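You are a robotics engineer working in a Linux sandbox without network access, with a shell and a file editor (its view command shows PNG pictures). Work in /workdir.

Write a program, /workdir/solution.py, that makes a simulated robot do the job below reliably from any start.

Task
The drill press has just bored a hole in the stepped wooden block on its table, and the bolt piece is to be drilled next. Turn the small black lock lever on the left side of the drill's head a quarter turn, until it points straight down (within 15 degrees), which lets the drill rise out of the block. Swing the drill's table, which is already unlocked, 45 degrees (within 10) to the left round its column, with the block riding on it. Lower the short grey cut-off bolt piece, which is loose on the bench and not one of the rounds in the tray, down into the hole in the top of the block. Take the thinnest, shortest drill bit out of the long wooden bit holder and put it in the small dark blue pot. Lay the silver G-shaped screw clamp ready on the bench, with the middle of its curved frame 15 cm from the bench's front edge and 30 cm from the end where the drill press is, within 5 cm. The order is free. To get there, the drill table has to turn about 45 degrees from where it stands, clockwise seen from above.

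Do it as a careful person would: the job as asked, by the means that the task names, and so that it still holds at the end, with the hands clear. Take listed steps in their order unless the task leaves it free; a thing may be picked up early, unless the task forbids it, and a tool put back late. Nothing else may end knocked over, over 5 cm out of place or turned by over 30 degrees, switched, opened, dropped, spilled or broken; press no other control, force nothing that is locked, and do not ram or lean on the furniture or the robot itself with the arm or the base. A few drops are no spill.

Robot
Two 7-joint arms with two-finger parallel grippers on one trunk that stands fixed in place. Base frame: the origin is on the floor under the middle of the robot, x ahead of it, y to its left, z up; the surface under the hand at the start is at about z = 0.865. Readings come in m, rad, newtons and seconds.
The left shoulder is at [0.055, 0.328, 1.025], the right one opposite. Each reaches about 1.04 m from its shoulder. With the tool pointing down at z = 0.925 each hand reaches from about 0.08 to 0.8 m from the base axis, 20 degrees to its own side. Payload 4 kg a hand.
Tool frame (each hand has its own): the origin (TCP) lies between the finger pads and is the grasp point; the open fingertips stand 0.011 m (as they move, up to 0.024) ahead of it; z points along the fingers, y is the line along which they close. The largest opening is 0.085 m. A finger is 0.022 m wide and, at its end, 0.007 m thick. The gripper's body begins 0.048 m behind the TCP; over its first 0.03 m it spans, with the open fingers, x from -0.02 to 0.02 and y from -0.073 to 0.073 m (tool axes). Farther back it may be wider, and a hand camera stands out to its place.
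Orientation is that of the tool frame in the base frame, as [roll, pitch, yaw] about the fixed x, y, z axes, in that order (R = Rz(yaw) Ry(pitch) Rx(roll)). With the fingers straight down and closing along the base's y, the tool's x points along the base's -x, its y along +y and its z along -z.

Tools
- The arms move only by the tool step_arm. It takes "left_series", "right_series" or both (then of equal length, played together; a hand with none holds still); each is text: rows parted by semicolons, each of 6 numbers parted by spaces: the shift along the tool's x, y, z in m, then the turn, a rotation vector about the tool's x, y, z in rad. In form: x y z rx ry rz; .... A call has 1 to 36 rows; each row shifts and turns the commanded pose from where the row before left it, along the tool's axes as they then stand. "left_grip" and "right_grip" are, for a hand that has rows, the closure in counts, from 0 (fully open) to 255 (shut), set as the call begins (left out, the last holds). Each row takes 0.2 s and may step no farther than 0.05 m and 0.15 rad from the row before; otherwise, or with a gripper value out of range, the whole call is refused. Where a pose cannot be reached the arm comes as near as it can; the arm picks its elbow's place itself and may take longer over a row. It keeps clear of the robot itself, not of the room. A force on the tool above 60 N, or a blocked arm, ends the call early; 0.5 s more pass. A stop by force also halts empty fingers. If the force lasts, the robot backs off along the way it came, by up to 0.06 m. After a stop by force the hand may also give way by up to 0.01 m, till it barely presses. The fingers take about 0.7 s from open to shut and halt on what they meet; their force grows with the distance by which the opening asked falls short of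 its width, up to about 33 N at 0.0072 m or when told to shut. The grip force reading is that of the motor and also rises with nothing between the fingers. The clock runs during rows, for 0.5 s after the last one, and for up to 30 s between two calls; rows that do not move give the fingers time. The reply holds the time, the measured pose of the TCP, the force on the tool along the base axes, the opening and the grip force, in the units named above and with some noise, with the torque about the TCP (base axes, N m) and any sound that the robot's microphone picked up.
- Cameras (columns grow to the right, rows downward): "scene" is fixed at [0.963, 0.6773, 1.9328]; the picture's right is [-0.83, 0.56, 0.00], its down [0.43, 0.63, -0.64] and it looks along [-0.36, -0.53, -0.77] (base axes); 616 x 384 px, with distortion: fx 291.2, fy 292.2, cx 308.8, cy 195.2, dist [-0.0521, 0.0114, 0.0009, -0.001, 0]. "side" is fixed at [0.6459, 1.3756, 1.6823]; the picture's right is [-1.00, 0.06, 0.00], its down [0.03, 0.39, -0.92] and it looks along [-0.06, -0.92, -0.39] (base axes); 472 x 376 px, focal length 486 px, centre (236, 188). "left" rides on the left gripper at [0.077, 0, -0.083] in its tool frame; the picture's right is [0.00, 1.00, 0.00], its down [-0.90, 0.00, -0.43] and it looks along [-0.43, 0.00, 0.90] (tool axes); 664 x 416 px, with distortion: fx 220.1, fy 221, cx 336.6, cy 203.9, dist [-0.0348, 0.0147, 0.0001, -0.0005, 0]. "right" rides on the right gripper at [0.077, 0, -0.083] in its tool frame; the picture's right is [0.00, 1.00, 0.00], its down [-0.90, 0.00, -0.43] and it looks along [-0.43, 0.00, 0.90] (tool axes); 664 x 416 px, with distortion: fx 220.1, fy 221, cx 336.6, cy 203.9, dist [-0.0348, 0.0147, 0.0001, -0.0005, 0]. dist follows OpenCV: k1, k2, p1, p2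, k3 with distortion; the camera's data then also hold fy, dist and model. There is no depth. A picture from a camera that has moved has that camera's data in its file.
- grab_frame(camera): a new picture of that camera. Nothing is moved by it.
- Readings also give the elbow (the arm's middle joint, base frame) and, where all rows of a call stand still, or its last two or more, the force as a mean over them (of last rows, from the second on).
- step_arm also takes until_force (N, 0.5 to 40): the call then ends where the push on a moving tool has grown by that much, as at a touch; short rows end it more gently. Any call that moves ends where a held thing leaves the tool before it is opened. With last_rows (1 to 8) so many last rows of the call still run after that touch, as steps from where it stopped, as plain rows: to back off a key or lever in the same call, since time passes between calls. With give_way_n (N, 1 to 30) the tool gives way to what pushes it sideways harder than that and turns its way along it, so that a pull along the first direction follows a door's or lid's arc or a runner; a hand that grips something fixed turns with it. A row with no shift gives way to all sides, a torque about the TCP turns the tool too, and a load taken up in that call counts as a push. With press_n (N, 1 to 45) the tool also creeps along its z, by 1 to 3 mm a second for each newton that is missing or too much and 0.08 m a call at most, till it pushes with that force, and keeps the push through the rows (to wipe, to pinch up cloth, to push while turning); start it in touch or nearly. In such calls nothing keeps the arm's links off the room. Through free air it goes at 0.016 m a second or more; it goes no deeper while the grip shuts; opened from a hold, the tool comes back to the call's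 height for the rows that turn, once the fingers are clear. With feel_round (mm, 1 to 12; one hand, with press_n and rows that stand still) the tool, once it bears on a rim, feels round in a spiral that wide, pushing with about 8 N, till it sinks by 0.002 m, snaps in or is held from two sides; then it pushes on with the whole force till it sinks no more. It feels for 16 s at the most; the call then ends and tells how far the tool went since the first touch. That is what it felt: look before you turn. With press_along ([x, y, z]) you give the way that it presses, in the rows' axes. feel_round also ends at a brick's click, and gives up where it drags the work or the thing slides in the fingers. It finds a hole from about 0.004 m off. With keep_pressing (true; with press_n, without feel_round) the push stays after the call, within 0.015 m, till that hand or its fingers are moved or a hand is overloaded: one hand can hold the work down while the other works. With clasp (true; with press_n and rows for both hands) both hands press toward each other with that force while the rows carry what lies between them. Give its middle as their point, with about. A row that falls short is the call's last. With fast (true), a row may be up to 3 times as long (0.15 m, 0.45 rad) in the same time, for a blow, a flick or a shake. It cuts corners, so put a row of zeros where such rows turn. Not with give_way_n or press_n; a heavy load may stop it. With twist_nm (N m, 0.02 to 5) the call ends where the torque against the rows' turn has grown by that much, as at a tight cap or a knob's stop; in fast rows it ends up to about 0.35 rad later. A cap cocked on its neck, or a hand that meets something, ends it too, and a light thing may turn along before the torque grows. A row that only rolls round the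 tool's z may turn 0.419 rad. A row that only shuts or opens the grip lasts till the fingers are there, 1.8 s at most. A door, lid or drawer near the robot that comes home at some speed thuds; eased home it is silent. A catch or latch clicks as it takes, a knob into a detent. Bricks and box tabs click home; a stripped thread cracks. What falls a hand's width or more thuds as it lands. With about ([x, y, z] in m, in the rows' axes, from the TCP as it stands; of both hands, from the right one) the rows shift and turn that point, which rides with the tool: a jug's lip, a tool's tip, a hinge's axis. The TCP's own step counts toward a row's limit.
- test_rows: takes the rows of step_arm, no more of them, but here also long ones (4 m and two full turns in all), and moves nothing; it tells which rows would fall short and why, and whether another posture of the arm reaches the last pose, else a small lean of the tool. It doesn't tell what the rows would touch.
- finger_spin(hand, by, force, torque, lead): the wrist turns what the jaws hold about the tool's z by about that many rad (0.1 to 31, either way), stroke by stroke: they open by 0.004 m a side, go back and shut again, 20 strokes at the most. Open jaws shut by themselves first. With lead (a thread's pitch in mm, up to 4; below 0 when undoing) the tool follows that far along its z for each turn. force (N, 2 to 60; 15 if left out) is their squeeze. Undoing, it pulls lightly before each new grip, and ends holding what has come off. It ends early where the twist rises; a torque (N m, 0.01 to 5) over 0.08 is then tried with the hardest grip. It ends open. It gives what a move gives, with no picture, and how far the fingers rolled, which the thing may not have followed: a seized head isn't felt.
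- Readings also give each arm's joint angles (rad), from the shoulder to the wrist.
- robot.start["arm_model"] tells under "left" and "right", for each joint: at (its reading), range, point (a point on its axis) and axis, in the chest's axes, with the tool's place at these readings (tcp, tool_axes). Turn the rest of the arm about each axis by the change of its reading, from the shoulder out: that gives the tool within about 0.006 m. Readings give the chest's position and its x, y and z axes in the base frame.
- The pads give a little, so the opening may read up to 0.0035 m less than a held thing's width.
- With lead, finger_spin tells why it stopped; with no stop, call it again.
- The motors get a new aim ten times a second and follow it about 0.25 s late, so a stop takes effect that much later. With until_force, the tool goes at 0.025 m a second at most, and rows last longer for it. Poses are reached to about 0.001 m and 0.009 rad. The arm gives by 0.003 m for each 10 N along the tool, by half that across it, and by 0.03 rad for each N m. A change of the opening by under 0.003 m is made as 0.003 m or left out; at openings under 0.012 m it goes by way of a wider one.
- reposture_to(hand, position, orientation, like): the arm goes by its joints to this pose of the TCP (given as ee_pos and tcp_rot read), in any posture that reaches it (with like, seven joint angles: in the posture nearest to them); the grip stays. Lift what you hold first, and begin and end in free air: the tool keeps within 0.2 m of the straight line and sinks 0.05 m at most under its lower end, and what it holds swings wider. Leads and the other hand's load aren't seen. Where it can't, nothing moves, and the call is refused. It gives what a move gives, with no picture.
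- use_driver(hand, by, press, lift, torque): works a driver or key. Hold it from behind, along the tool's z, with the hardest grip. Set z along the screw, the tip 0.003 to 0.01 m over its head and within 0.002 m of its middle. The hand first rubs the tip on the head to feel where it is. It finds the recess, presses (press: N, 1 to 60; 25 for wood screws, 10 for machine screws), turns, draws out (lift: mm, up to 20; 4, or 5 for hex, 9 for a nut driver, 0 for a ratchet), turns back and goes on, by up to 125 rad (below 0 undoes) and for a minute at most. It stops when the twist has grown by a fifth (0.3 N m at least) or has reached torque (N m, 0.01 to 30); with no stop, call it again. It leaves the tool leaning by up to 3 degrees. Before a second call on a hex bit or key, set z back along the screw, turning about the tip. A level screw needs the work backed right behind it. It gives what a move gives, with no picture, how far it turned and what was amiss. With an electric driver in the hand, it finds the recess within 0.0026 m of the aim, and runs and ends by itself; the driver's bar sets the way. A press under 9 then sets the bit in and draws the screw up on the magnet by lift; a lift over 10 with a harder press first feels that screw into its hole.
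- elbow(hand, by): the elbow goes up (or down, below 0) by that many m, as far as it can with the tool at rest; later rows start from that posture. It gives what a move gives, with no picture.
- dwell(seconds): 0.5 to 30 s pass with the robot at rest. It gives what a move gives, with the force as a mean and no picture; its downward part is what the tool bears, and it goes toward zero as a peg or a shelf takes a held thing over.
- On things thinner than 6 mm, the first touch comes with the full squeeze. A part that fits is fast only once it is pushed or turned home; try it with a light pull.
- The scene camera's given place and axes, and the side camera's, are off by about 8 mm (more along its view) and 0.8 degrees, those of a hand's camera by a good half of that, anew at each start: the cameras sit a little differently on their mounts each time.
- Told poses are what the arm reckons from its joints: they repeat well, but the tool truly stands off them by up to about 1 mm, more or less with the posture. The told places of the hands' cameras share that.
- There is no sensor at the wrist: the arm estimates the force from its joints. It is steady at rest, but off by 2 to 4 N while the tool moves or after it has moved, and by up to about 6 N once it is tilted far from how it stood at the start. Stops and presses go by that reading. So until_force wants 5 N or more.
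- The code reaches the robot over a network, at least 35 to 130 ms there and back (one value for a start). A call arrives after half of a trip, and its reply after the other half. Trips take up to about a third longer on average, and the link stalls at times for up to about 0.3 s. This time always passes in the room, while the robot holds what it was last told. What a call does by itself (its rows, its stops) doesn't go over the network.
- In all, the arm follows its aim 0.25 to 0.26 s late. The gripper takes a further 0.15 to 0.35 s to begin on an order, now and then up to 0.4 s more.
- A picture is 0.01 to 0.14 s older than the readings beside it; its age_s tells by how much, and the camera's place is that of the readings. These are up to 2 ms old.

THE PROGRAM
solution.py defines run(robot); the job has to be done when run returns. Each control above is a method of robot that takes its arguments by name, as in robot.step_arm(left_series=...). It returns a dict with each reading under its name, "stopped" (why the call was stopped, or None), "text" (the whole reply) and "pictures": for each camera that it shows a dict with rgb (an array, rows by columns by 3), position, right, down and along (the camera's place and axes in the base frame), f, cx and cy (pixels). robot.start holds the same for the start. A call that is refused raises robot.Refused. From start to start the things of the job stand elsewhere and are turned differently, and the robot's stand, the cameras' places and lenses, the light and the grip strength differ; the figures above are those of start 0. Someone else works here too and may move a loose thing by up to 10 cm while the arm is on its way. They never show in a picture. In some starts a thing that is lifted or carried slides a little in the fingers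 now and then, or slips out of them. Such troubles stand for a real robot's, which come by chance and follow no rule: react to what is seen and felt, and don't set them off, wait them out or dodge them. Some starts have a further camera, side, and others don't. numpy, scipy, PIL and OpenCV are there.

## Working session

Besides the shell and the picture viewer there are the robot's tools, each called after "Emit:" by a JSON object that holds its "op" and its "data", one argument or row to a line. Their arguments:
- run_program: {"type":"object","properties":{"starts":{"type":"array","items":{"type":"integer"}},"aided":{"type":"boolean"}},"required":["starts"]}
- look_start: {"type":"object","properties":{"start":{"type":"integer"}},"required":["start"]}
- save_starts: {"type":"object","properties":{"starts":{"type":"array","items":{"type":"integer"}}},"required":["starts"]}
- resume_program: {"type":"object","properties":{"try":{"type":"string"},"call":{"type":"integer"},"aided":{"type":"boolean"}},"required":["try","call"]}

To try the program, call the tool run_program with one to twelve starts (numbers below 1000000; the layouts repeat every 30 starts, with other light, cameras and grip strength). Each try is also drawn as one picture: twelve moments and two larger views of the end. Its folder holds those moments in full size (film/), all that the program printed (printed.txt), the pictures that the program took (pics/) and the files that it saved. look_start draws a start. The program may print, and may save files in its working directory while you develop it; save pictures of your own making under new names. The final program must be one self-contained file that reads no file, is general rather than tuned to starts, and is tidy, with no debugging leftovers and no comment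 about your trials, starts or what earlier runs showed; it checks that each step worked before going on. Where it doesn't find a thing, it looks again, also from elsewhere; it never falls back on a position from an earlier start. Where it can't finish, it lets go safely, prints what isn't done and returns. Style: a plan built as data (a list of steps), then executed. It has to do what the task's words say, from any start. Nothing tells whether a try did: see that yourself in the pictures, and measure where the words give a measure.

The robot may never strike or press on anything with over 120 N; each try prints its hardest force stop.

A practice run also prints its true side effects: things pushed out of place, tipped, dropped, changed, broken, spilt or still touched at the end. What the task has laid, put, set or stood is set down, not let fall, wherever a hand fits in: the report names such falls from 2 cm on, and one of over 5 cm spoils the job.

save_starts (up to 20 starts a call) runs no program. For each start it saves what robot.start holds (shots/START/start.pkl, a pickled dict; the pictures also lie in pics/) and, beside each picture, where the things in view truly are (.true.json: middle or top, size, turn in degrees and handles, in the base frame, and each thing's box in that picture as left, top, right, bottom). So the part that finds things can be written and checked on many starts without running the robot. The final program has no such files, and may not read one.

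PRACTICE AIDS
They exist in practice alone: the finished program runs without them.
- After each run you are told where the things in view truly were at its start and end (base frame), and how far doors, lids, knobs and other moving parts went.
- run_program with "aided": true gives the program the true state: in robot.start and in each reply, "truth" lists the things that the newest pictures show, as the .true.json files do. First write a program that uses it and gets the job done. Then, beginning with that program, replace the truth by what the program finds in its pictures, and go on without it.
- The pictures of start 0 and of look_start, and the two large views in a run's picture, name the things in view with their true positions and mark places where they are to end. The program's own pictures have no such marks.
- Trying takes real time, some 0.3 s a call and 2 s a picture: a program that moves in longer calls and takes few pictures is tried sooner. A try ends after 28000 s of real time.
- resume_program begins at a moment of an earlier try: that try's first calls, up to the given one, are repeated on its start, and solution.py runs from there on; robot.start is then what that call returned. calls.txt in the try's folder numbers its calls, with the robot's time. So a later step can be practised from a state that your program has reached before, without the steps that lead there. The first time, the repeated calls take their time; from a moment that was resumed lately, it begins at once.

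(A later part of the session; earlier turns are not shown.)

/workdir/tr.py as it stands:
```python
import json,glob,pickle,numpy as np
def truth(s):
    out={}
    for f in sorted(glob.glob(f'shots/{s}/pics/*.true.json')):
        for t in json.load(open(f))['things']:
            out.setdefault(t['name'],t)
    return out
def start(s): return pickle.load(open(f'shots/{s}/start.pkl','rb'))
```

```bash
cd /workdir; mkdir -p v; cat > mont.py <<'E'
import sys,cv2,numpy as np
def mont(files,cols,out,scale=1.0,labels=None):
    ims=[cv2.imread(f) if isinstance(f,str) else f for f in files]
    ims=[cv2.resize(i,None,fx=scale,fy=scale,interpolation=cv2.INTER_CUBIC if scale>1 else cv2.INTER_AREA) if scale!=1 else i.copy() for i in ims]
    h=max(i.shape[0] for i in ims); w=max(i.shape[1] for i in ims)
    rows=(len(ims)+cols-1)//cols
    M=np.zeros((rows*h,cols*w,3),np.uint8)
    for k,i in enumerate(ims):
        lab=labels[k] if labels else (files[k][-32:] if isinstance(files[k],str) else '')
        cv2.putText(i,str(lab),(3,12),cv2.FONT_HERSHEY_SIMPLEX,0.4,(0,255,255),1)
        M[k//cols*h:k//cols*h+i.shape[0],k%cols*w:k%cols*w+i.shape[1]]=i
    cv2.imwrite(out,M)
if __name__=='__main__':
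    mont(sys.argv[4:],int(sys.argv[2]),sys.argv[1],float(sys.argv[3]))
E
python3 mont.py v/a.png 3 1 shots/{0,1,2,10,17,18}/pics/000_scene.png shots/{0,1,2,10,17,18}/pics/000_side.png
python3 mont.py v/b.png 1 3 shots/0/pics/000_side.png
python3 mont.py v/c.png 1 2.5 shots/0/pics/000_scene.png
python3 -c "
from tr import *
for s in range(30):
    d=start(s)
    print(s,[(c,p['position'].round(2).tolist() if c in('scene','side') else '',p['f'],p['rgb'].shape[:2]) for c,p in d['pictures'].items()])
for n in ['start button','stop button','speed dial','clamp pad','clamp screw','pine offcut','middle bench drawer']:
    for s in range(30):
        T=truth(s)
        if n in T: print(s,T[n]);break
"
```

```text
0 [('scene', [0.96, 0.68, 1.93], 291.2, (384, 616)), ('right', '', 220.1, (416, 664)), ('left', '', 220.1, (416, 664)), ('side', [0.65, 1.38, 1.68], 486.0, (376, 472))]
1 [('scene', [0.99, 0.62, 1.91], 290.5, (384, 616)), ('right', '', 220.1, (416, 664)), ('left', '', 220.1, (416, 664)), ('side', [0.95, 1.27, 1.55], 481.7, (376, 472))]
2 [('scene', [0.23, -0.43, 2.04], 479.6, (384, 616)), ('right', '', 220.1, (416, 664)), ('left', '', 220.1, (416, 664)), ('side', [0.85, 1.05, 1.45], 337.4, (376, 472))]
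3 [('scene', [0.53, 0.11, 2.21], 466.2, (384, 616)), ('right', '', 220.1, (416, 664)), ('left', '', 220.1, (416, 664)), ('side', [0.75, 1.35, 1.44], 516.5, (376, 472))]
4 [('scene', [0.29, -0.21, 2.17], 467.4, (384, 616)), ('right', '', 220.1, (416, 664)), ('left', '', 220.1, (416, 664)), ('side', [-0.08, -0.74, 1.61], 431.3, (376, 472))]
5 [('scene', [-0.28, -0.75, 2.08], 492.1, (384, 616)), ('right', '', 220.1, (416, 664)), ('left', '', 220.1, (416, 664)), ('side', [0.96, 0.89, 1.52], 317.5, (376, 472))]
6 [('scene', [0.23, -0.44, 2.03], 463.3, (384, 616)), ('right', '', 220.1, (416, 664)), ('left', '', 220.1, (416, 664)), ('side', [0.62, 1.37, 1.7], 470.9, (376, 472))]
7 [('scene', [0.26, -0.5, 2.03], 492.1, (384, 616)), ('right', '', 220.1, (416, 664)), ('left', '', 220.1, (416, 664)), ('side', [0.61, 1.02, 1.39], 386.5, (376, 472))]
8 [('scene', [0.22, 0.37, 2.2], 451.5, (384, 616)), ('right', '', 220.1, (416, 664)), ('left', '', 220.1, (416, 664)), ('side', [0.85, 1.41, 1.59], 481.6, (376, 472))]
9 [('scene', [0.3, 0.27, 2.19], 436.6, (384, 616)), ('right', '', 220.1, (416, 664)), ('left', '', 220.1, (416, 664)), ('side', [0.38, 1.38, 1.63], 510.9, (376, 472))]
10 [('scene', [0.3, 0.42, 2.18], 486.4, (384, 616)), ('right', '', 220.1, (416, 664)), ('left', '', 220.1, (416, 664)), ('side', [0.6, 1.18, 1.37], 370.1, (376, 472))]
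11 [('scene', [0.83, 1.31, 1.49], 488.8, (384, 616)), ('right', '', 220.1, (416, 664)), ('left', '', 220.1, (416, 664)), ('side', [-0.21, -1.18, 1.49], 516.5, (376, 472))]
12 [('scene', [0.28, 1.1, 1.48], 414.7, (384, 616)), ('right', '', 220.1, (416, 664)), ('left', '', 220.1, (416, 664)), ('side', [0.81, 1.82, 1.68], 516.5, (376, 472))]
13 [('scene', [0.27, 0.16, 2.22], 430.9, (384, 616)), ('right', '', 220.1, (416, 664)), ('left', '', 220.1, (416, 664)), ('side', [0.91, 0.93, 1.53], 320.3, (376, 472))]
14 [('scene', [0.21, 0.09, 2.21], 426.3, (384, 616)), ('right', '', 220.1, (416, 664)), ('left', '', 220.1, (416, 664)), ('side', [0.7, 1.74, 1.71], 516.5, (376, 472))]
15 [('scene', [0.51, 0.22, 2.21], 415.6, (384, 616)), ('right', '', 220.1, (416, 664)), ('left', '', 220.1, (416, 664)), ('side', [0.63, 1.73, 1.77], 516.5, (376, 472))]
16 [('scene', [0.23, 1.51, 1.42], 492.1, (384, 616)), ('right', '', 220.1, (416, 664)), ('left', '', 220.1, (416, 664)), ('side', [0.87, 1.89, 1.48], 516.5, (376, 472))]
17 [('scene', [-0.17, -1.23, 1.43], 492.1, (384, 616)), ('right', '', 220.1, (416, 664)), ('left', '', 220.1, (416, 664)), ('side', [0.75, 0.91, 1.37], 386.9, (376, 472))]
18 [('scene', [0.1, -0.6, 1.9], 492.1, (384, 616)), ('right', '', 220.1, (416, 664)), ('left', '', 220.1, (416, 664)), ('side', [0.96, 0.95, 1.54], 320.5, (376, 472))]
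19 [('scene', [0.95, 0.66, 2.06], 290.8, (384, 616)), ('right', '', 220.1, (416, 664)), ('left', '', 220.1, (416, 664)), ('side', [0.69, 1.17, 1.42], 373.3, (376, 472))]
20 [('scene', [0.67, 1.35, 1.6], 477.3, (384, 616)), ('right', '', 220.1, (416, 664)), ('left', '', 220.1, (416, 664)), ('side', [0.05, 1.64, 1.85], 516.5, (376, 472))]
21 [('scene', [0.23, 0.15, 2.21], 427.2, (384, 616)), ('right', '', 220.1, (416, 664)), ('left', '', 220.1, (416, 664)), ('side', [0.62, 0.99, 1.59], 352.7, (376, 472))]
22 [('scene', [0.93, 0.91, 1.71], 299.8, (384, 616)), ('right', '', 220.1, (416, 664)), ('left', '', 220.1, (416, 664)), ('side', [0.64, 1.74, 1.87], 516.5, (376, 472))]
23 [('scene', [0.96, 0.39, 2.01], 293.1, (384, 616)), ('right', '', 220.1, (416, 664)), ('left', '', 220.1, (416, 664)), ('side', [0.81, 0.84, 1.57], 326.1, (376, 472))]
24 [('scene', [0.26, 0.73, 2.03], 415.4, (384, 616)), ('right', '', 220.1, (416, 664)), ('left', '', 220.1, (416, 664)), ('side', [-0.38, 1.1, 1.66], 516.5, (376, 472))]
25 [('scene', [0.42, 0.07, 2.18], 432.2, (384, 616)), ('right', '', 220.1, (416, 664)), ('left', '', 220.1, (416, 664)), ('side', [0.74, 0.87, 1.54], 338.7, (376, 472))]
26 [('scene', [0.11, -0.92, 1.45], 365.2, (384, 616)), ('right', '', 220.1, (416, 664)), ('left', '', 220.1, (416, 664)), ('side', [0.31, 0.87, 1.45], 389.2, (376, 472))]
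27 [('scene', [0.38, 0.31, 2.17], 421.2, (384, 616)), ('right', '', 220.1, (416, 664)), ('left', '', 220.1, (416, 664)), ('side', [0.49, 0.94, 1.49], 396.7, (376, 472))]
28 [('scene', [0.18, 0.08, 2.2], 421.9, (384, 616)), ('right', '', 220.1, (416, 664)), ('left', '', 220.1, (416, 664)), ('side', [-0.1, 0.86, 1.37], 475.2, (376, 472))]
29 [('scene', [0.46, 0.29, 2.21], 468.4, (384, 616)), ('right', '', 220.1, (416, 664)), ('left', '', 220.1, (416, 664)), ('side', [0.09, -0.87, 1.47], 372.3, (376, 472))]
2 {'name': 'start button', 'centre': [0.589, -0.247, 1.289], 'handles': [[0.584, -0.247, 1.289]], 'moves': 'slides', 'axis': [1.0, 0.08, 0.0], 'now': -0.0, 'shut_open': [0.0, 0.004]}
2 {'name': 'stop button', 'centre': [0.592, -0.285, 1.289], 'handles': [[0.587, -0.285, 1.289]], 'moves': 'slides', 'axis': [1.0, 0.08, 0.0], 'now': -0.0, 'shut_open': [0.0, 0.004]}
2 {'name': 'speed dial', 'centre': [0.582, -0.267, 1.319], 'handles': [[0.579, -0.267, 1.319]], 'moves': 'turns', 'axis': [1.0, 0.08, 0.0], 'pivot': [0.594, -0.266, 1.319], 'now': -0.0, 'shut_open': [0.0, 220.0]}
8 {'name': 'clamp pad', 'centre': [0.515, 0.184, 0.877], 'moves': 'slides', 'axis': [0.0, 1.0, 0.0], 'now': 0.0, 'shut_open': [-0.034, 0.058], 'box': [247, 229, 257, 241]}
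10 {'name': 'clamp screw', 'centre': [0.515, 0.189, 0.878], 'handles': [[0.515, 0.144, 0.878]], 'moves': 'turns', 'axis': [0.0, 1.0, 0.0], 'pivot': [0.515, 0.136, 0.878], 'now': -0.0, 'shut_open': [-6120.0, 10440.0], 'box': [220, 215, 302, 252]}
17 {'name': 'pine offcut', 'centre': [0.6, 0.49, 0.875], 'size': [0.1, 0.045, 0.02], 'yaw': -78.0, 'tilt': 0, 'foot_top_z': [0.865, 0.885], 'box': [389, 254, 425, 284]}
1 {'name': 'middle bench drawer', 'centre': [0.451, 0.37, 0.743], 'handles': [[0.232, 0.37, 0.767]], 'moves': 'slides', 'axis': [-1.0, 0.0, 0.0], 'now': 0.0, 'shut_open': [0.0, 0.34], 'box': [323, 57, 396, 65]}
```

View /workdir/v/a.png

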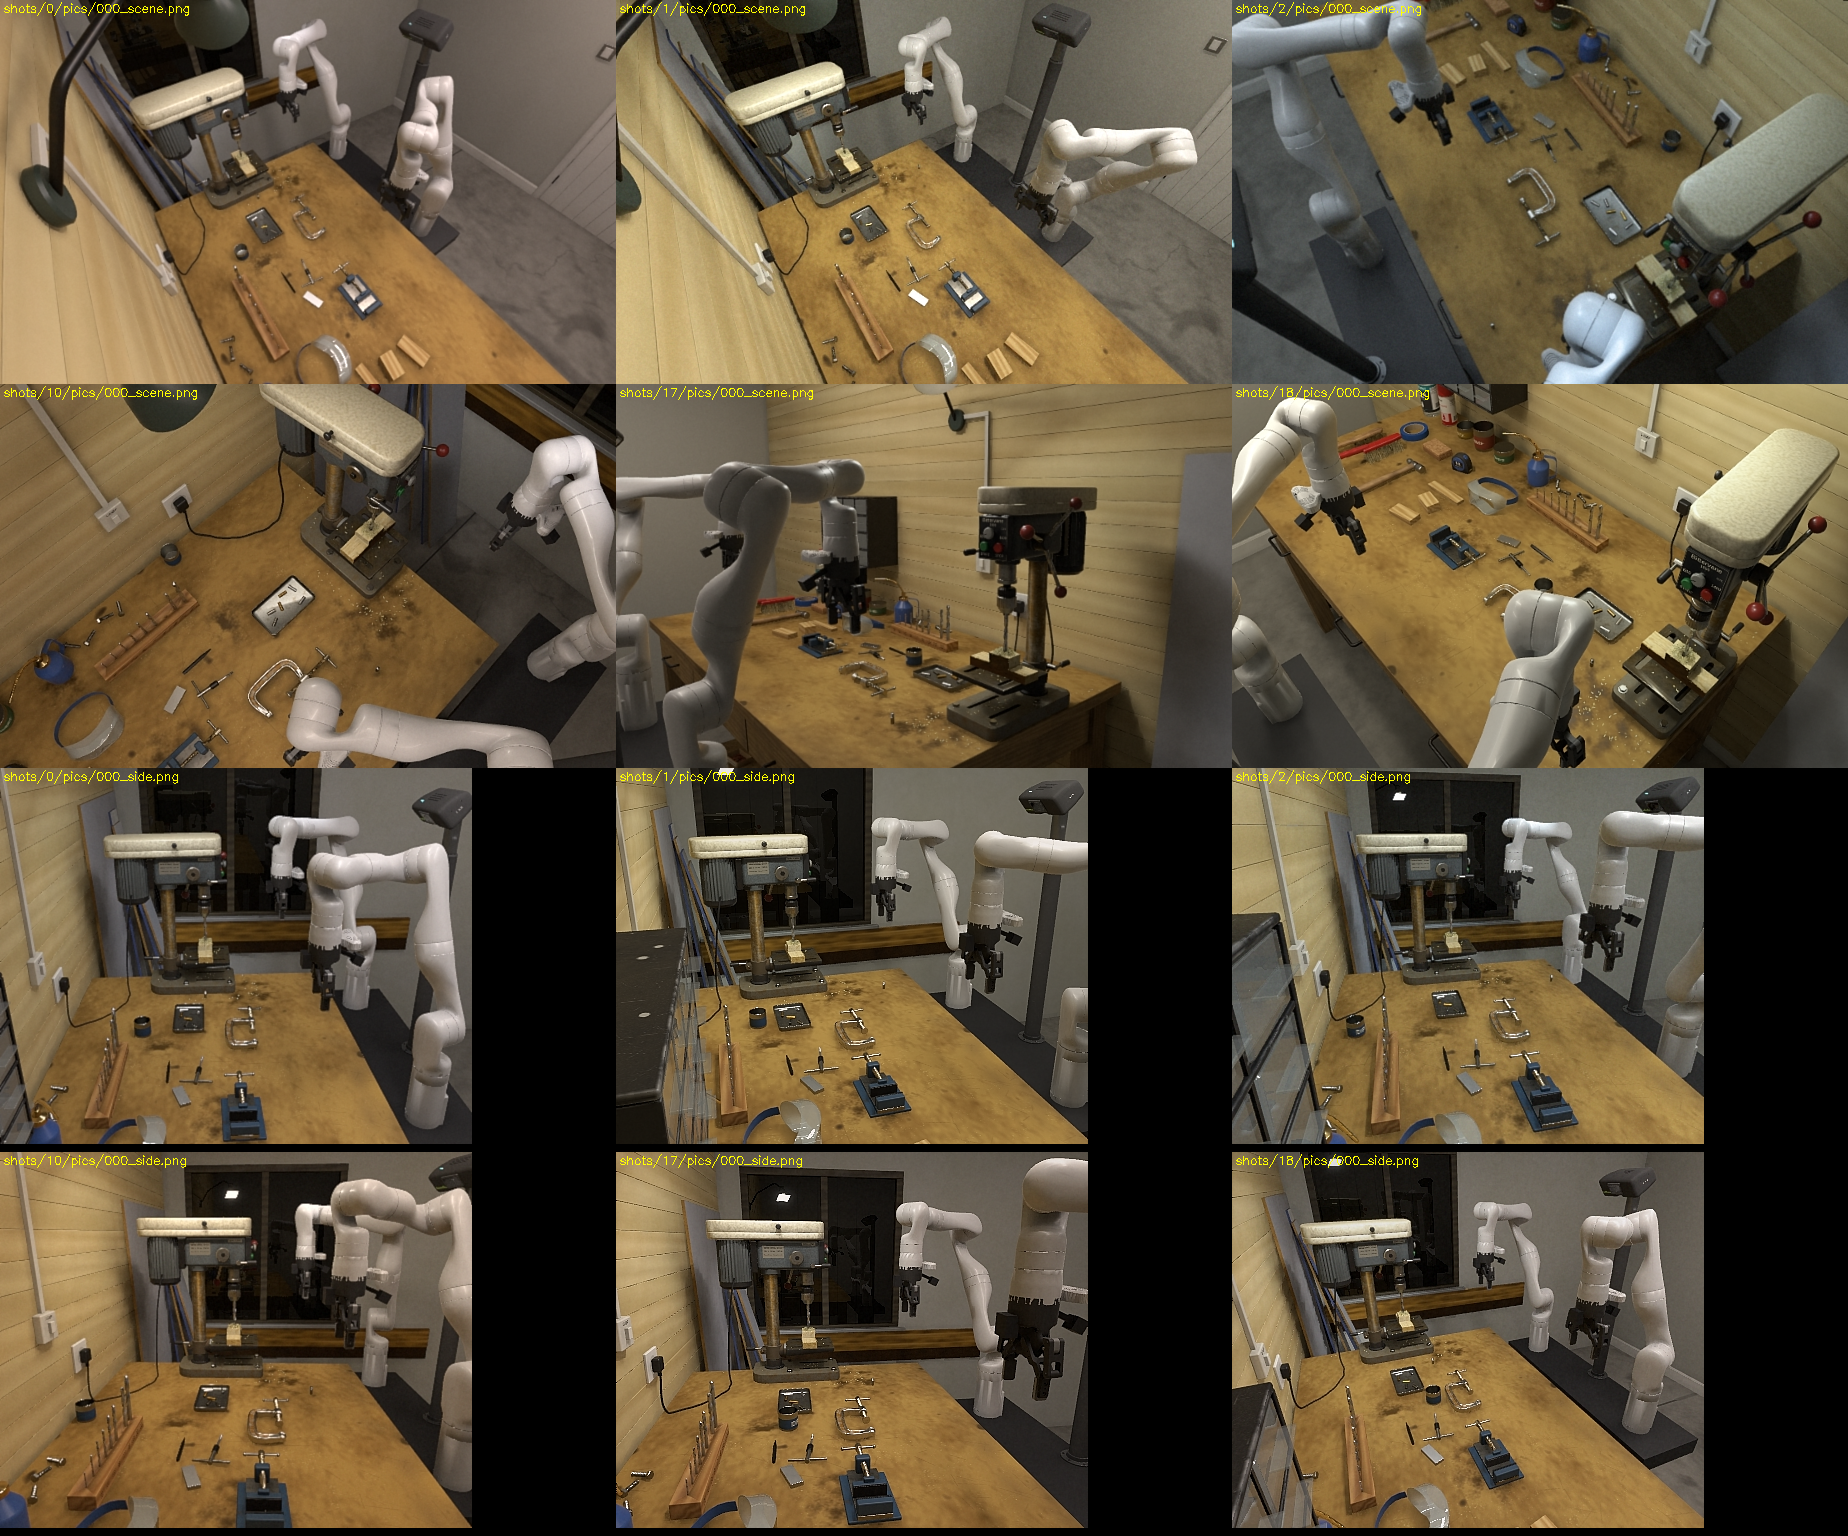

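View /workdir/v/b.png

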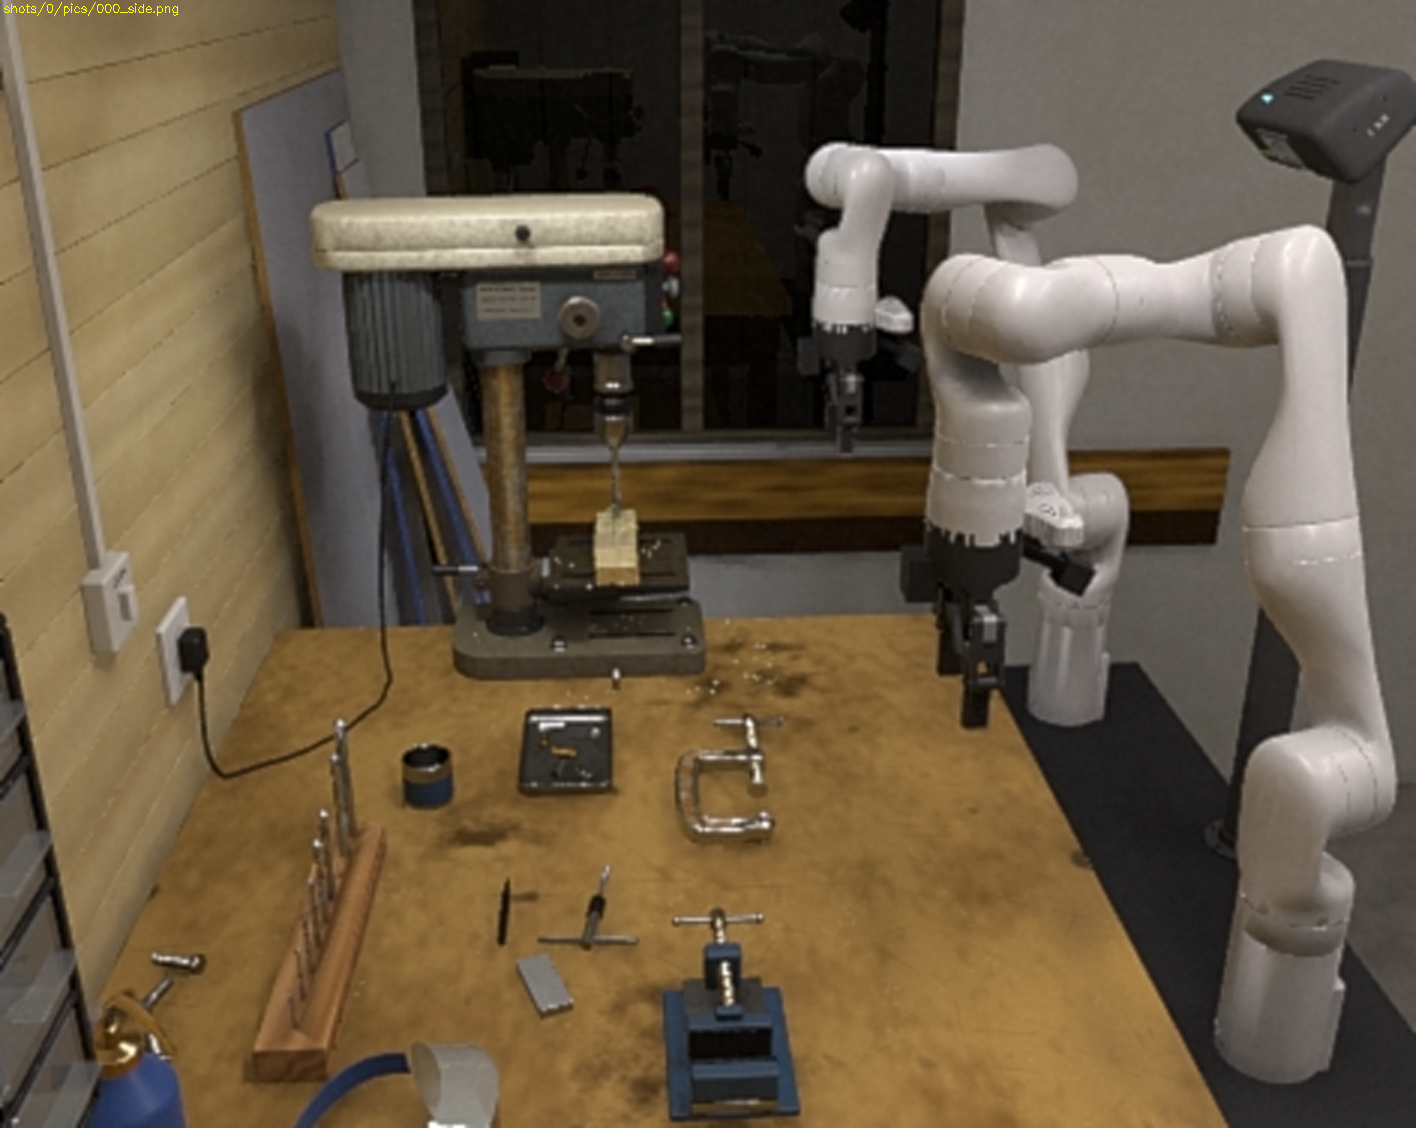

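View /workdir/v/c.png

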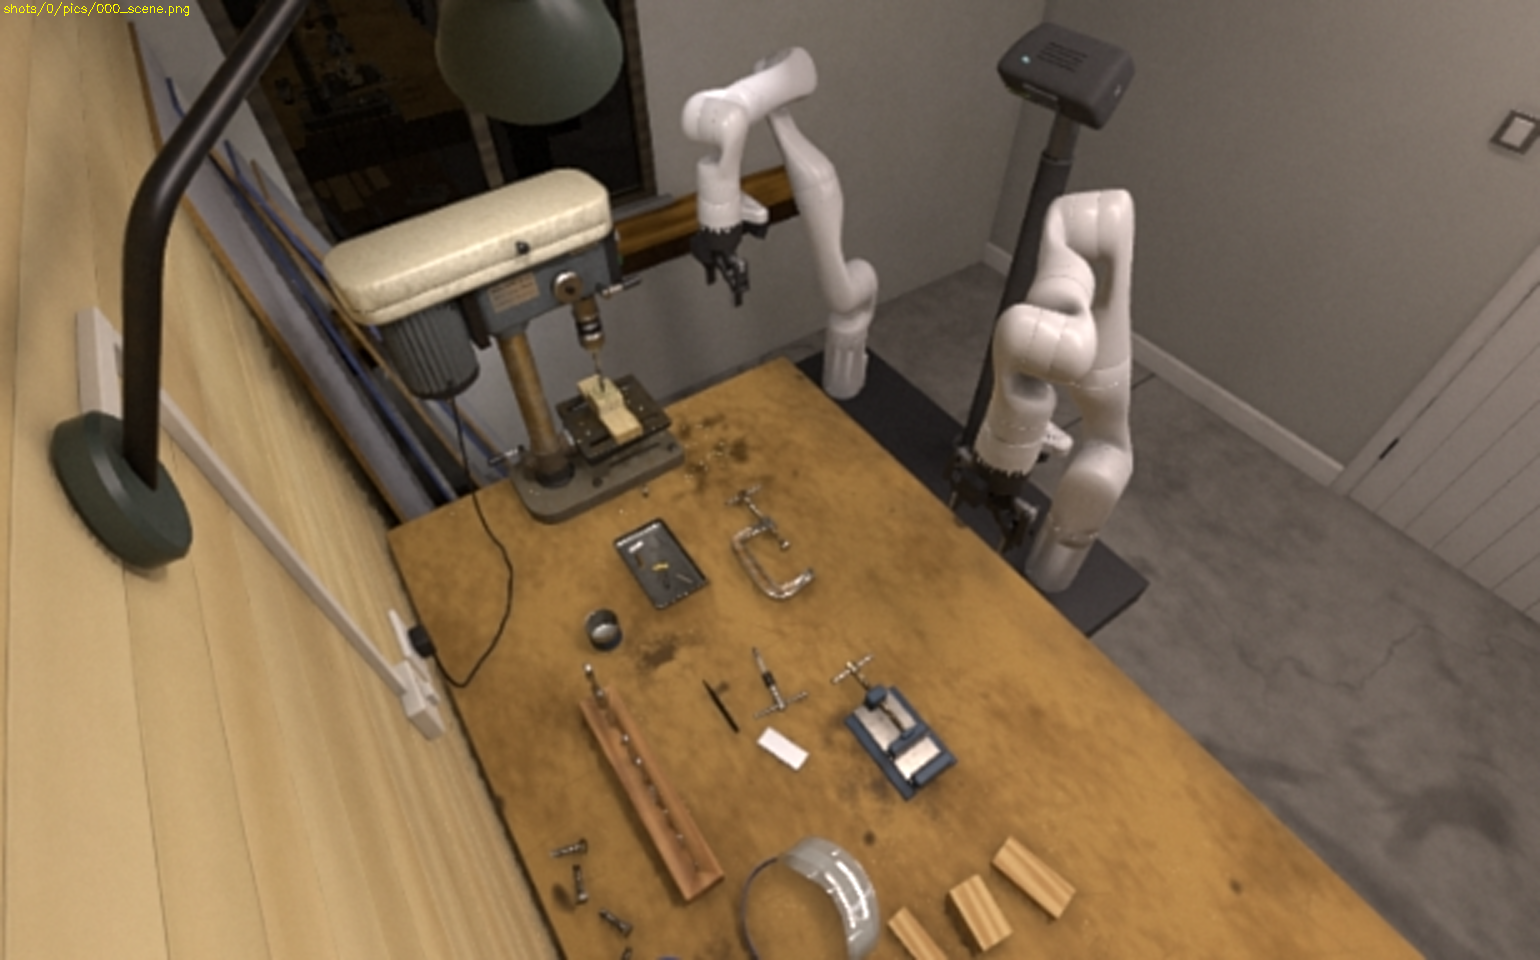

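```bash
cd /workdir; cat > kin.py <<'E'
import numpy as np
from scipy.spatial.transform import Rotation as Rot

def unit(v):
    v=np.asarray(v,float); return v/np.linalg.norm(v,axis=-1,keepdims=True)
def skew(a): return np.array([[0,-a[2],a[1]],[a[2],0,-a[0]],[-a[1],a[0],0.]])
def aim(az,pitch,roll=0.):
    """tool frame; z points along azimuth az, pitch below the horizon; camera on top for roll 0 (degrees)"""
    a,p,r=np.radians([az,pitch,roll])
    z=np.array([np.cos(a)*np.cos(p),np.sin(a)*np.cos(p),-np.sin(p)])
    x=np.array([np.cos(a)*np.sin(p),np.sin(a)*np.sin(p),np.cos(p)])
    return np.stack([x,np.cross(z,x),z],1)@Rot.from_rotvec([0,0,r]).as_matrix()
class Chain:
    def __init__(s,start,hand):
        m=start['arm_model'][hand]; c=np.array(start['chest position'])
        s.at=np.array(m['at']); s.lim=np.array(m['range']); s.pt=np.array(m['point'])+c; s.ax=unit(m['axis'])
        s.tcp=np.array(m['tcp'])+c; s.R0=Rot.from_matrix(np.array(m['tool_axes']).T).as_matrix()
        s.K=np.array([skew(a) for a in s.ax]); s.K2=s.K@s.K
    def fk(s,q):
        q=np.atleast_2d(q); d=q-s.at; n=len(q)
        R=np.tile(np.eye(3),(n,1,1)); p=np.tile(s.pt[0],(n,1)); P=np.empty((n,8,3)); A=np.empty((n,7,3))
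        for i in range(7):
            P[:,i]=p; A[:,i]=R@s.ax[i]
            R=R@(np.eye(3)+np.sin(d[:,i])[:,None,None]*s.K[i]+(1-np.cos(d[:,i]))[:,None,None]*s.K2[i])
            p=p+R@((s.pt[i+1] if i<6 else s.tcp)-s.pt[i])
        P[:,7]=p
        return P,A,R@s.R0
    def ik(s,p,R,q,it=40,margin=0.08):
        q=np.array(np.atleast_2d(q),float)
        for k in range(it+1):
            P,A,Rc=s.fk(q)
            e=np.concatenate([p-P[:,7],0.3*Rot.from_matrix(R@Rc.transpose(0,2,1)).as_rotvec()],1)
            if k==it: break
            J=np.concatenate([np.cross(A,P[:,7:8]-P[:,:7]),0.3*A],2).transpose(0,2,1)
            lam=(1e-5+0.05*(e**2).sum(1))[:,None,None]*np.eye(6)
            dq=(J.transpose(0,2,1)@np.linalg.solve(J@J.transpose(0,2,1)+lam,e[...,None]))[...,0]
            q=np.clip(q+dq,s.lim[:,0]+margin,s.lim[:,1]-margin)
        return q,np.linalg.norm(e,axis=1)
E
cat > solution.py <<'E'
import os,sys,time,numpy as np
def show(tag,r):
    print('##',tag,{k:v for k,v in r.items() if k not in('pictures','text','truth','arm_model')}, 'pics',list(r.get('pictures',{})))
    print(r['text'][:1500])
def run(robot):
    print(os.getcwd(),os.listdir('.'),os.path.exists('/workdir/kin.py'),[a for a in dir(robot) if not a.startswith('__')])
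    t=time.time()
    r=robot.step_arm(left_series='0 0 -0.03 0 0 0;0 0 -0.03 0 0 0',left_grip=200); show('step',r); print(time.time()-t); t=time.time()
    r=robot.grab_frame(camera='left'); show('grab',r); print(time.time()-t); t=time.time()
    r=robot.test_rows(left_series='-0.9 0 0 0 0 0'); show('test',r); print(time.time()-t); t=time.time()
    r=robot.reposture_to(hand='left',position=[0.45,0.3,1.2],orientation=[0,2.0,3.14159]) if 0 else robot.dwell(seconds=0.5); show('dwell',r)
    from scipy.spatial.transform import Rotation as Rot
    R=np.array([[0.707,0,0.707],[0,-1,0],[0.707,0,-0.707]])
    try:
        r=robot.reposture_to(hand='left',position=[0.55,0.33,1.15],orientation=Rot.from_matrix(R).as_euler('xyz').tolist()); show('rep',r)
    except robot.Refused as e: print('refused',e)
    print(time.time()-t)
    for c in ('scene','side','left'): robot.grab_frame(camera=c)
E
python3 -c "
from tr import *; from kin import *
d=start(0)
for h in ('left','right'):
    c=Chain(d,h); P,A,R=c.fk(np.zeros(7)); print(P.round(4),A.round(3),R.round(3))
for s in range(30): print(s,start(s)['left_joint angles'],start(s)['right_joint angles'])
"
```

```text
[[[0.0599 0.3301 0.8963]
  [0.0599 0.3355 1.0247]
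  [0.0599 0.3418 1.2351]
  [0.0599 0.3354 1.4455]
  [0.06   0.3291 1.6539]
  [0.06   0.3288 1.7598]
  [0.06   0.3287 1.9273]
  [0.06   0.3287 2.0693]]] [[[ 0.  0. -1.]
  [-0.  1.  0.]
  [ 0.  0.  1.]
  [-0.  1.  0.]
  [ 0. -0.  1.]
  [-0.  1.  0.]
  [ 0. -0.  1.]]] [[[-1.  0.  0.]
  [-0. -1. -0.]
  [ 0. -0.  1.]]]
[[[ 0.0599 -0.3299  0.8963]
  [ 0.0599 -0.3353  1.0247]
  [ 0.0599 -0.3417  1.2351]
  [ 0.0599 -0.3353  1.4455]
  [ 0.0599 -0.3288  1.6539]
  [ 0.0598 -0.3287  1.7598]
  [ 0.0598 -0.3285  1.9273]
  [ 0.0598 -0.3285  2.0693]]] [[[ 0.  0.  1.]
  [-0.  1.  0.]
  [ 0. -0. -1.]
  [ 0.  1. -0.]
  [-0. -0. -1.]
  [ 0.  1. -0.]
  [-0. -0. -1.]]] [[[-1. -0. -0.]
  [ 0. -1.  0.]
  [-0.  0.  1.]]]
0 [-1.899, -0.354, -1.36, 1.569, -0.347, 1.644, -2.615] [1.82, -0.483, 1.223, 1.621, 0.456, 1.684, 2.559]
1 [-1.203, 0.482, -1.81, 1.567, 0.471, 1.682, 2.56] [1.827, -0.489, 1.22, 1.621, 0.463, 1.688, 2.552]
2 [1.763, -0.419, 1.258, 1.621, 0.401, 1.649, 2.642] [-1.227, 0.44, -1.773, 1.566, 0.433, 1.66, 2.615]
3 [-1.203, 0.482, -1.812, 1.567, 0.471, 1.682, 2.56] [1.826, -0.487, 1.22, 1.621, 0.461, 1.686, 2.552]
4 [-1.892, -0.344, -1.368, 1.567, -0.337, 1.639, -2.628] [-1.881, -0.312, -1.396, 1.571, -0.311, 1.627, -2.665]
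5 [-1.899, -0.356, -1.358, 1.569, -0.346, 1.644, -2.615] [1.82, -0.483, 1.223, 1.62, 0.456, 1.684, 2.56]
6 [1.765, -0.419, 1.258, 1.62, 0.398, 1.648, 2.644] [-1.227, 0.44, -1.775, 1.567, 0.433, 1.66, 2.615]
7 [-1.899, -0.354, -1.358, 1.567, -0.347, 1.644, -2.615] [1.82, -0.483, 1.225, 1.62, 0.456, 1.684, 2.56]
8 [-1.899, -0.356, -1.358, 1.571, -0.349, 1.644, -2.615] [1.82, -0.483, 1.223, 1.62, 0.456, 1.682, 2.56]
9 [-1.899, -0.354, -1.358, 1.567, -0.347, 1.644, -2.615] [1.82, -0.482, 1.225, 1.62, 0.454, 1.686, 2.56]
10 [-1.909, -0.375, -1.339, 1.567, -0.367, 1.656, -2.588] [-1.915, -0.384, -1.332, 1.566, -0.375, 1.662, -2.576]
11 [-1.894, -0.344, -1.368, 1.567, -0.339, 1.639, -2.628] [-1.881, -0.312, -1.396, 1.569, -0.309, 1.627, -2.665]
12 [1.765, -0.421, 1.258, 1.62, 0.401, 1.651, 2.642] [-1.227, 0.44, -1.775, 1.567, 0.433, 1.66, 2.615]
13 [-1.894, -0.342, -1.368, 1.569, -0.337, 1.639, -2.628] [-1.883, -0.314, -1.398, 1.567, -0.309, 1.628, -2.667]
14 [-1.203, 0.482, -1.812, 1.569, 0.469, 1.682, 2.562] [1.826, -0.489, 1.22, 1.621, 0.461, 1.688, 2.552]
15 [-1.897, -0.356, -1.36, 1.567, -0.342, 1.644, -2.613] [1.82, -0.483, 1.223, 1.621, 0.456, 1.684, 2.56]
16 [1.929, -0.609, 1.141, 1.618, 0.56, 1.77, 2.398] [-1.229, 0.442, -1.775, 1.567, 0.433, 1.66, 2.615]
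17 [-1.203, 0.482, -1.812, 1.567, 0.471, 1.682, 2.56] [1.826, -0.489, 1.22, 1.621, 0.459, 1.688, 2.55]
18 [-1.901, -0.353, -1.36, 1.569, -0.349, 1.646, -2.615] [1.819, -0.482, 1.223, 1.621, 0.456, 1.682, 2.56]
19 [1.765, -0.419, 1.258, 1.621, 0.4, 1.649, 2.641] [-1.227, 0.44, -1.775, 1.567, 0.433, 1.66, 2.615]
20 [-1.899, -0.356, -1.36, 1.569, -0.347, 1.642, -2.611] [1.82, -0.483, 1.223, 1.621, 0.456, 1.684, 2.56]
21 [-1.899, -0.354, -1.363, 1.567, -0.342, 1.646, -2.615] [1.82, -0.483, 1.223, 1.621, 0.456, 1.684, 2.559]
22 [1.929, -0.609, 1.141, 1.62, 0.56, 1.77, 2.398] [-1.223, 0.442, -1.775, 1.566, 0.433, 1.662, 2.615]
23 [-1.203, 0.482, -1.812, 1.567, 0.471, 1.682, 2.56] [1.826, -0.487, 1.218, 1.621, 0.461, 1.689, 2.55]
24 [1.929, -0.609, 1.141, 1.62, 0.56, 1.77, 2.398] [-1.229, 0.44, -1.775, 1.567, 0.433, 1.66, 2.615]
25 [-1.874, -0.304, -1.407, 1.566, -0.3, 1.621, -2.679] [1.408, -0.129, 1.295, 1.621, 0.124, 1.555, 3.025]
26 [-1.203, 0.482, -1.81, 1.567, 0.471, 1.682, 2.56] [1.824, -0.489, 1.22, 1.62, 0.459, 1.688, 2.552]
27 [-1.203, 0.482, -1.81, 1.567, 0.471, 1.682, 2.56] [1.824, -0.492, 1.218, 1.623, 0.463, 1.686, 2.55]
28 [-1.899, -0.354, -1.358, 1.569, -0.347, 1.644, -2.615] [1.82, -0.483, 1.223, 1.62, 0.456, 1.684, 2.56]
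29 [-1.899, -0.353, -1.36, 1.569, -0.347, 1.646, -2.618] [1.82, -0.483, 1.223, 1.621, 0.456, 1.684, 2.56]
```

Emit:
{"op": "run_program", "data": {
  "starts": [0],
  "aided": true
}}

```text
start 0: the program ran to its end; ended at 11 s after 8 calls; force stops 0; side effects: none; picture: runs/003_start0/film.png
truly, at the start (base frame, m): quill lock lever middle [0.61, -0.253, 1.272], turned to 90.0 degrees (shut 0.0, open 90.0); drill table middle [0.676, -0.297, 0.978], turned to 0.0 degrees (shut 0.0, open 60.0); cut-off bolt piece middle [0.656, -0.183, 0.878], turned -9.0 degrees; holding block bore top [0.652, -0.311, 1.009], turned -90.0 degrees; 3 mm drill bit middle [0.91, 0.436, 0.903], turned 30.0 degrees; dip pot middle [0.851, 0.048, 0.89], turned 48.0 degrees; rusty screw clamp middle [0.547, 0.077, 0.877], turned -91.0 degrees; workbench top [0.65, 0.54, 0.865], turned -90.0 degrees; chuck sleeve middle [0.652, -0.311, 1.155], turned to 0.0 degrees (shut -290.0, open 700.0); 9.5 mm drill bit middle [0.652, -0.311, 1.089], turned -90.0 degrees; chuck collar middle [0.652, -0.311, 1.179], turned to -0.0 degrees (shut 0.0, open 360.0); vice screw middle [0.57, 0.369, 0.908], turned to -0.0 degrees (shut -4200.0, open 3540.0); quill middle [0.652, -0.311, 1.256], slid to -0.0 (shut -0.036, open 0.014); split holding block middle [0.652, -0.305, 1.01], turned -90.0 degrees; vice jaw middle [0.57, 0.46, 0.897], slid to -0.0 (shut -0.035, open 0.03); drill vice middle [0.57, 0.447, 0.893], turned -90.0 degrees
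truly, at the end (base frame, m): quill lock lever middle [0.61, -0.253, 1.272], turned to 90.0 degrees (shut 0.0, open 90.0); drill table middle [0.676, -0.297, 0.978], turned to 0.0 degrees (shut 0.0, open 60.0); cut-off bolt piece middle [0.656, -0.183, 0.878], turned -9.0 degrees; holding block bore top [0.652, -0.311, 1.009], turned -90.0 degrees; 3 mm drill bit middle [0.91, 0.436, 0.903], turned 30.0 degrees; dip pot middle [0.851, 0.048, 0.89], turned 48.0 degrees; rusty screw clamp middle [0.547, 0.077, 0.877], turned -91.0 degrees; workbench top [0.65, 0.54, 0.865], turned -90.0 degrees; vice screw middle [0.57, 0.369, 0.908], turned to -0.0 degrees (shut -4200.0, open 3540.0); chuck sleeve middle [0.652, -0.311, 1.155], turned to 0.0 degrees (shut -290.0, open 700.0); 9.5 mm drill bit middle [0.652, -0.311, 1.089], turned -90.0 degrees; chuck collar middle [0.652, -0.311, 1.179], turned to -0.0 degrees (shut 0.0, open 360.0); vice jaw middle [0.57, 0.46, 0.897], slid to -0.0 (shut -0.035, open 0.03); drill vice middle [0.57, 0.447, 0.893], turned -90.0 degrees; quill middle [0.652, -0.311, 1.256], slid to -0.0 (shut -0.036, open 0.014); split holding block middle [0.652, -0.305, 1.01], turned -90.0 degrees
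truly, parts that move: quill lock lever turns from 0 (shut) to 90 (open) degrees: 90 at the start, 90 to 90 on the way, 90 at the end; drill table turns from 0 (shut) to 60 (open) degrees: 0 at the start, 0 to 0 on the way, 0 at the end; chuck sleeve turns from -290 (shut) to 700 (open) degrees: 0 at the start, 0 to 0 on the way, 0 at the end; chuck collar turns from 0 (shut) to 360 (open) degrees: -0 at the start, -0 to -0 on the way, -0 at the end; vice screw turns from -4200 (shut) to 3540 (open) degrees: -0 at the start, -0 to -0 on the way, -0 at the end; quill slides from -36 (shut) to 14 (open) mm: -0 at the start, -0 to -0 on the way, -0 at the end; vice jaw slides from -35 (shut) to 30 (open) mm: -0 at the start, -0 to -0 on the way, -0 at the end; feed handle turns from -122 (shut) to 48 (open) degrees: -0 at the start, -0 to -0 on the way, -0 at the end
83, 1.223, 1.621, 0.456, 1.684, 2.559], 'right_elbow': [0.1161, -0.5119, 1.4001], 'chest position': [-0.0001, 0.0001, 1.0247], 'chest axes': [[1.0, 0.0, 0.0], [0.0, 1.0, 0.0], [0.0, 0.0, 1.0]]} pics []
t: 2.3
left_ee_pos: [0.3738, 0.3349, 1.1896]
left_tcp_rot: [3.142, 0.0, -3.142]
left_force: [-1.4, -0.7, 0.4]
left_mean force: [-1.39, -0.79, 0.4]
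left_torque: [0.04, -0.18, 0.06]
left_grip_width: 0.0178
left_finger_force: 0.0
left_joint angles: [-1.953, -0.332, -1.372, 1.365, -0.337, 1.829, -2.639]
left_elbow: [0.1039, 0.1931, 1.4212]
right_ee_pos: [0.3737, -0.3356, 1.129]
right_tcp_rot: [-3.141, 0.0, 3.14]
right_force: [-0.2, 0.0, -0.2]
right_mean force: [-0.27, 0.02, -0.25]
right_torque: [-0.1, -0.1, -0.12]
right_grip_width: 0.0851
right_finger_force: 0.1
right_joint angles: [1.82, -0.483, 1.223, 1.621, 0.456, 1.684, 2.559]
right_elbow: [0.1161, -0.5119, 1.4001]
chest position: [-0.0001, 0.0001, 1.0247]
chest axes: [[1.0, 0.0, 0.0], [0.0, 1.0, 0.0], [0.0, 0.0, 1.0]]
## rep {'stopped': None, 't': 10.4, 'left_ee_pos': [0.5502, 0.33, 1.1503], 'left_tcp_rot': [-3.139, -0.783, -0.004], 'left_force': [-1.9, 0.6, 0.2], 'left_torque': [-0.04, -0.07, -0.13], 'left_grip_width': 0.0178, 'left_finger_force': 0.0, 'left_joint angles': [0.508, -0.105, 0.461, 1.904, 0.133, 0.55, -0.113], 'left_elbow': [0.0268, 0.3549, 1.4439], 'right_ee_pos': [0.3737, -0.3356, 1.129], 'right_tcp_rot': [-3.141, 0.0, 3.14], 'right_force': [-0.5, 0.5, -1.5], 'right_torque': [-0.13, -0.07, 0.12], 'right_grip_width': 0.0851, 'right_finger_force': 0.1, 'right_joint angles': [1.82, -0.483, 1.223, 1.621, 0.456, 1.684, 2.559], 'right_elbow': [0.1161, -0.5119, 1.4001], 'chest position': [-0.0001, 0.0001, 1.0247], 'chest axes': [[1.0, 0.0, 0.0], [0.0, 1.0, 0.0], [0.0, 0.0, 1.0]]} pics []
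t: 10.4
left_ee_pos: [0.5502, 0.33, 1.1503]
left_tcp_rot: [-3.139, -0.783, -0.004]
left_force: [-1.9, 0.6, 0.2]
left_torque: [-0.04, -0.07, -0.13]
left_grip_width: 0.0178
left_finger_force: 0.0
left_joint angles: [0.508, -0.105, 0.461, 1.904, 0.133, 0.55, -0.113]
left_elbow: [0.0268, 0.3549, 1.4439]
right_ee_pos: [0.3737, -0.3356, 1.129]
right_tcp_rot: [-3.141, 0.0, 3.14]
right_force: [-0.5, 0.5, -1.5]
right_torque: [-0.13, -0.07, 0.12]
right_grip_width: 0.0851
right_finger_force: 0.1
right_joint angles: [1.82, -0.483, 1.223, 1.621, 0.456, 1.684, 2.559]
right_elbow: [0.1161, -0.5119, 1.4001]
chest position: [-0.0001, 0.0001, 1.0247]
chest axes: [[1.0, 0.0, 0.0], [0.0, 1.0, 0.0], [0.0, 0.0, 1.0]]
7.129963159561157
```

```bash
cd /workdir; ls -R runs/003_start0 | head -50; cat runs/003_start0/calls.txt; cut -c1-260 runs/003_start0/printed.txt | grep -v -E '^(left_|right_|chest|t:)'; ls pics
```

```text
runs/003_start0:
calls.txt
film
film.png
pics
printed.txt
solution.py

runs/003_start0/film:
00_0s.png
01_0s.png
02_10s.png
03_10s.png
04_10s.png
05_10s.png
06_10s.png
07_10s.png
08_10s.png
09_10s.png
10_11s.png
11_11s.png

runs/003_start0/pics:
000_left.json
000_left.png
000_right.json
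000_right.png
000_scene.json
000_scene.png
000_side.json
000_side.png
002_left.json
002_left.png
007_scene.json
007_scene.png
008_side.json
008_side.png
009_left.json
009_left.png
1 1.2 s step_arm
2 1.2 s grab_frame
3 1.3 s test_rows
4 2.3 s dwell
5 10.4 s reposture_to
6 10.4 s grab_frame
7 10.5 s grab_frame
8 10.5 s grab_frame
/workdir/runs/003_start0 ['.link', 'solution.py', 'printed.txt', 'pics'] True ['Refused', '_answer', '_n', 'start']
## step {'stopped': None, 't': 1.2, 'left_ee_pos': [0.3738, 0.3349, 1.1897], 'left_tcp_rot': [3.14, 0.002, -3.142], 'left_force': [-1.6, -1.0, 0.5], 'left_torque': [0.09, -0.24, 0.05], 'left_grip_width': 0.0178, 'left_finger_force': 0.0, 'left_joint angles': [
left joints allow a turn about the tool's z of: [5.934, -0.698]
0.9788522720336914
## grab {'stopped': None, 'taken': ''} pics ['left']
taken
0.5999422073364258
## test {'stopped': None, 'left hand would fall short': 'row 1 (row 1: joint 1, 6 at its end (1 is at the shoulder); short by 0.676 m and 0.0 rad; no clear posture reaches the last pose from here)'} pics []
left hand would fall short: row 1 (row 1: joint 1, 6 at its end (1 is at the shoulder); short by 0.676 m and 0.0 rad; no clear posture reaches the last pose from here)
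0.24065637588500977
## dwell {'stopped': None, 't': 2.3, 'left_ee_pos': [0.3738, 0.3349, 1.1896], 'left_tcp_rot': [3.142, 0.0, -3.142], 'left_force': [-1.4, -0.7, 0.4], 'left_mean force': [-1.39, -0.79, 0.4], 'left_torque': [0.04, -0.18, 0.06], 'left_grip_width': 0.0178, 'left_fi
## rep {'stopped': None, 't': 10.4, 'left_ee_pos': [0.5502, 0.33, 1.1503], 'left_tcp_rot': [-3.139, -0.783, -0.004], 'left_force': [-1.9, 0.6, 0.2], 'left_torque': [-0.04, -0.07, -0.13], 'left_grip_width': 0.0178, 'left_finger_force': 0.0, 'left_joint angles':
7.129963159561157
```

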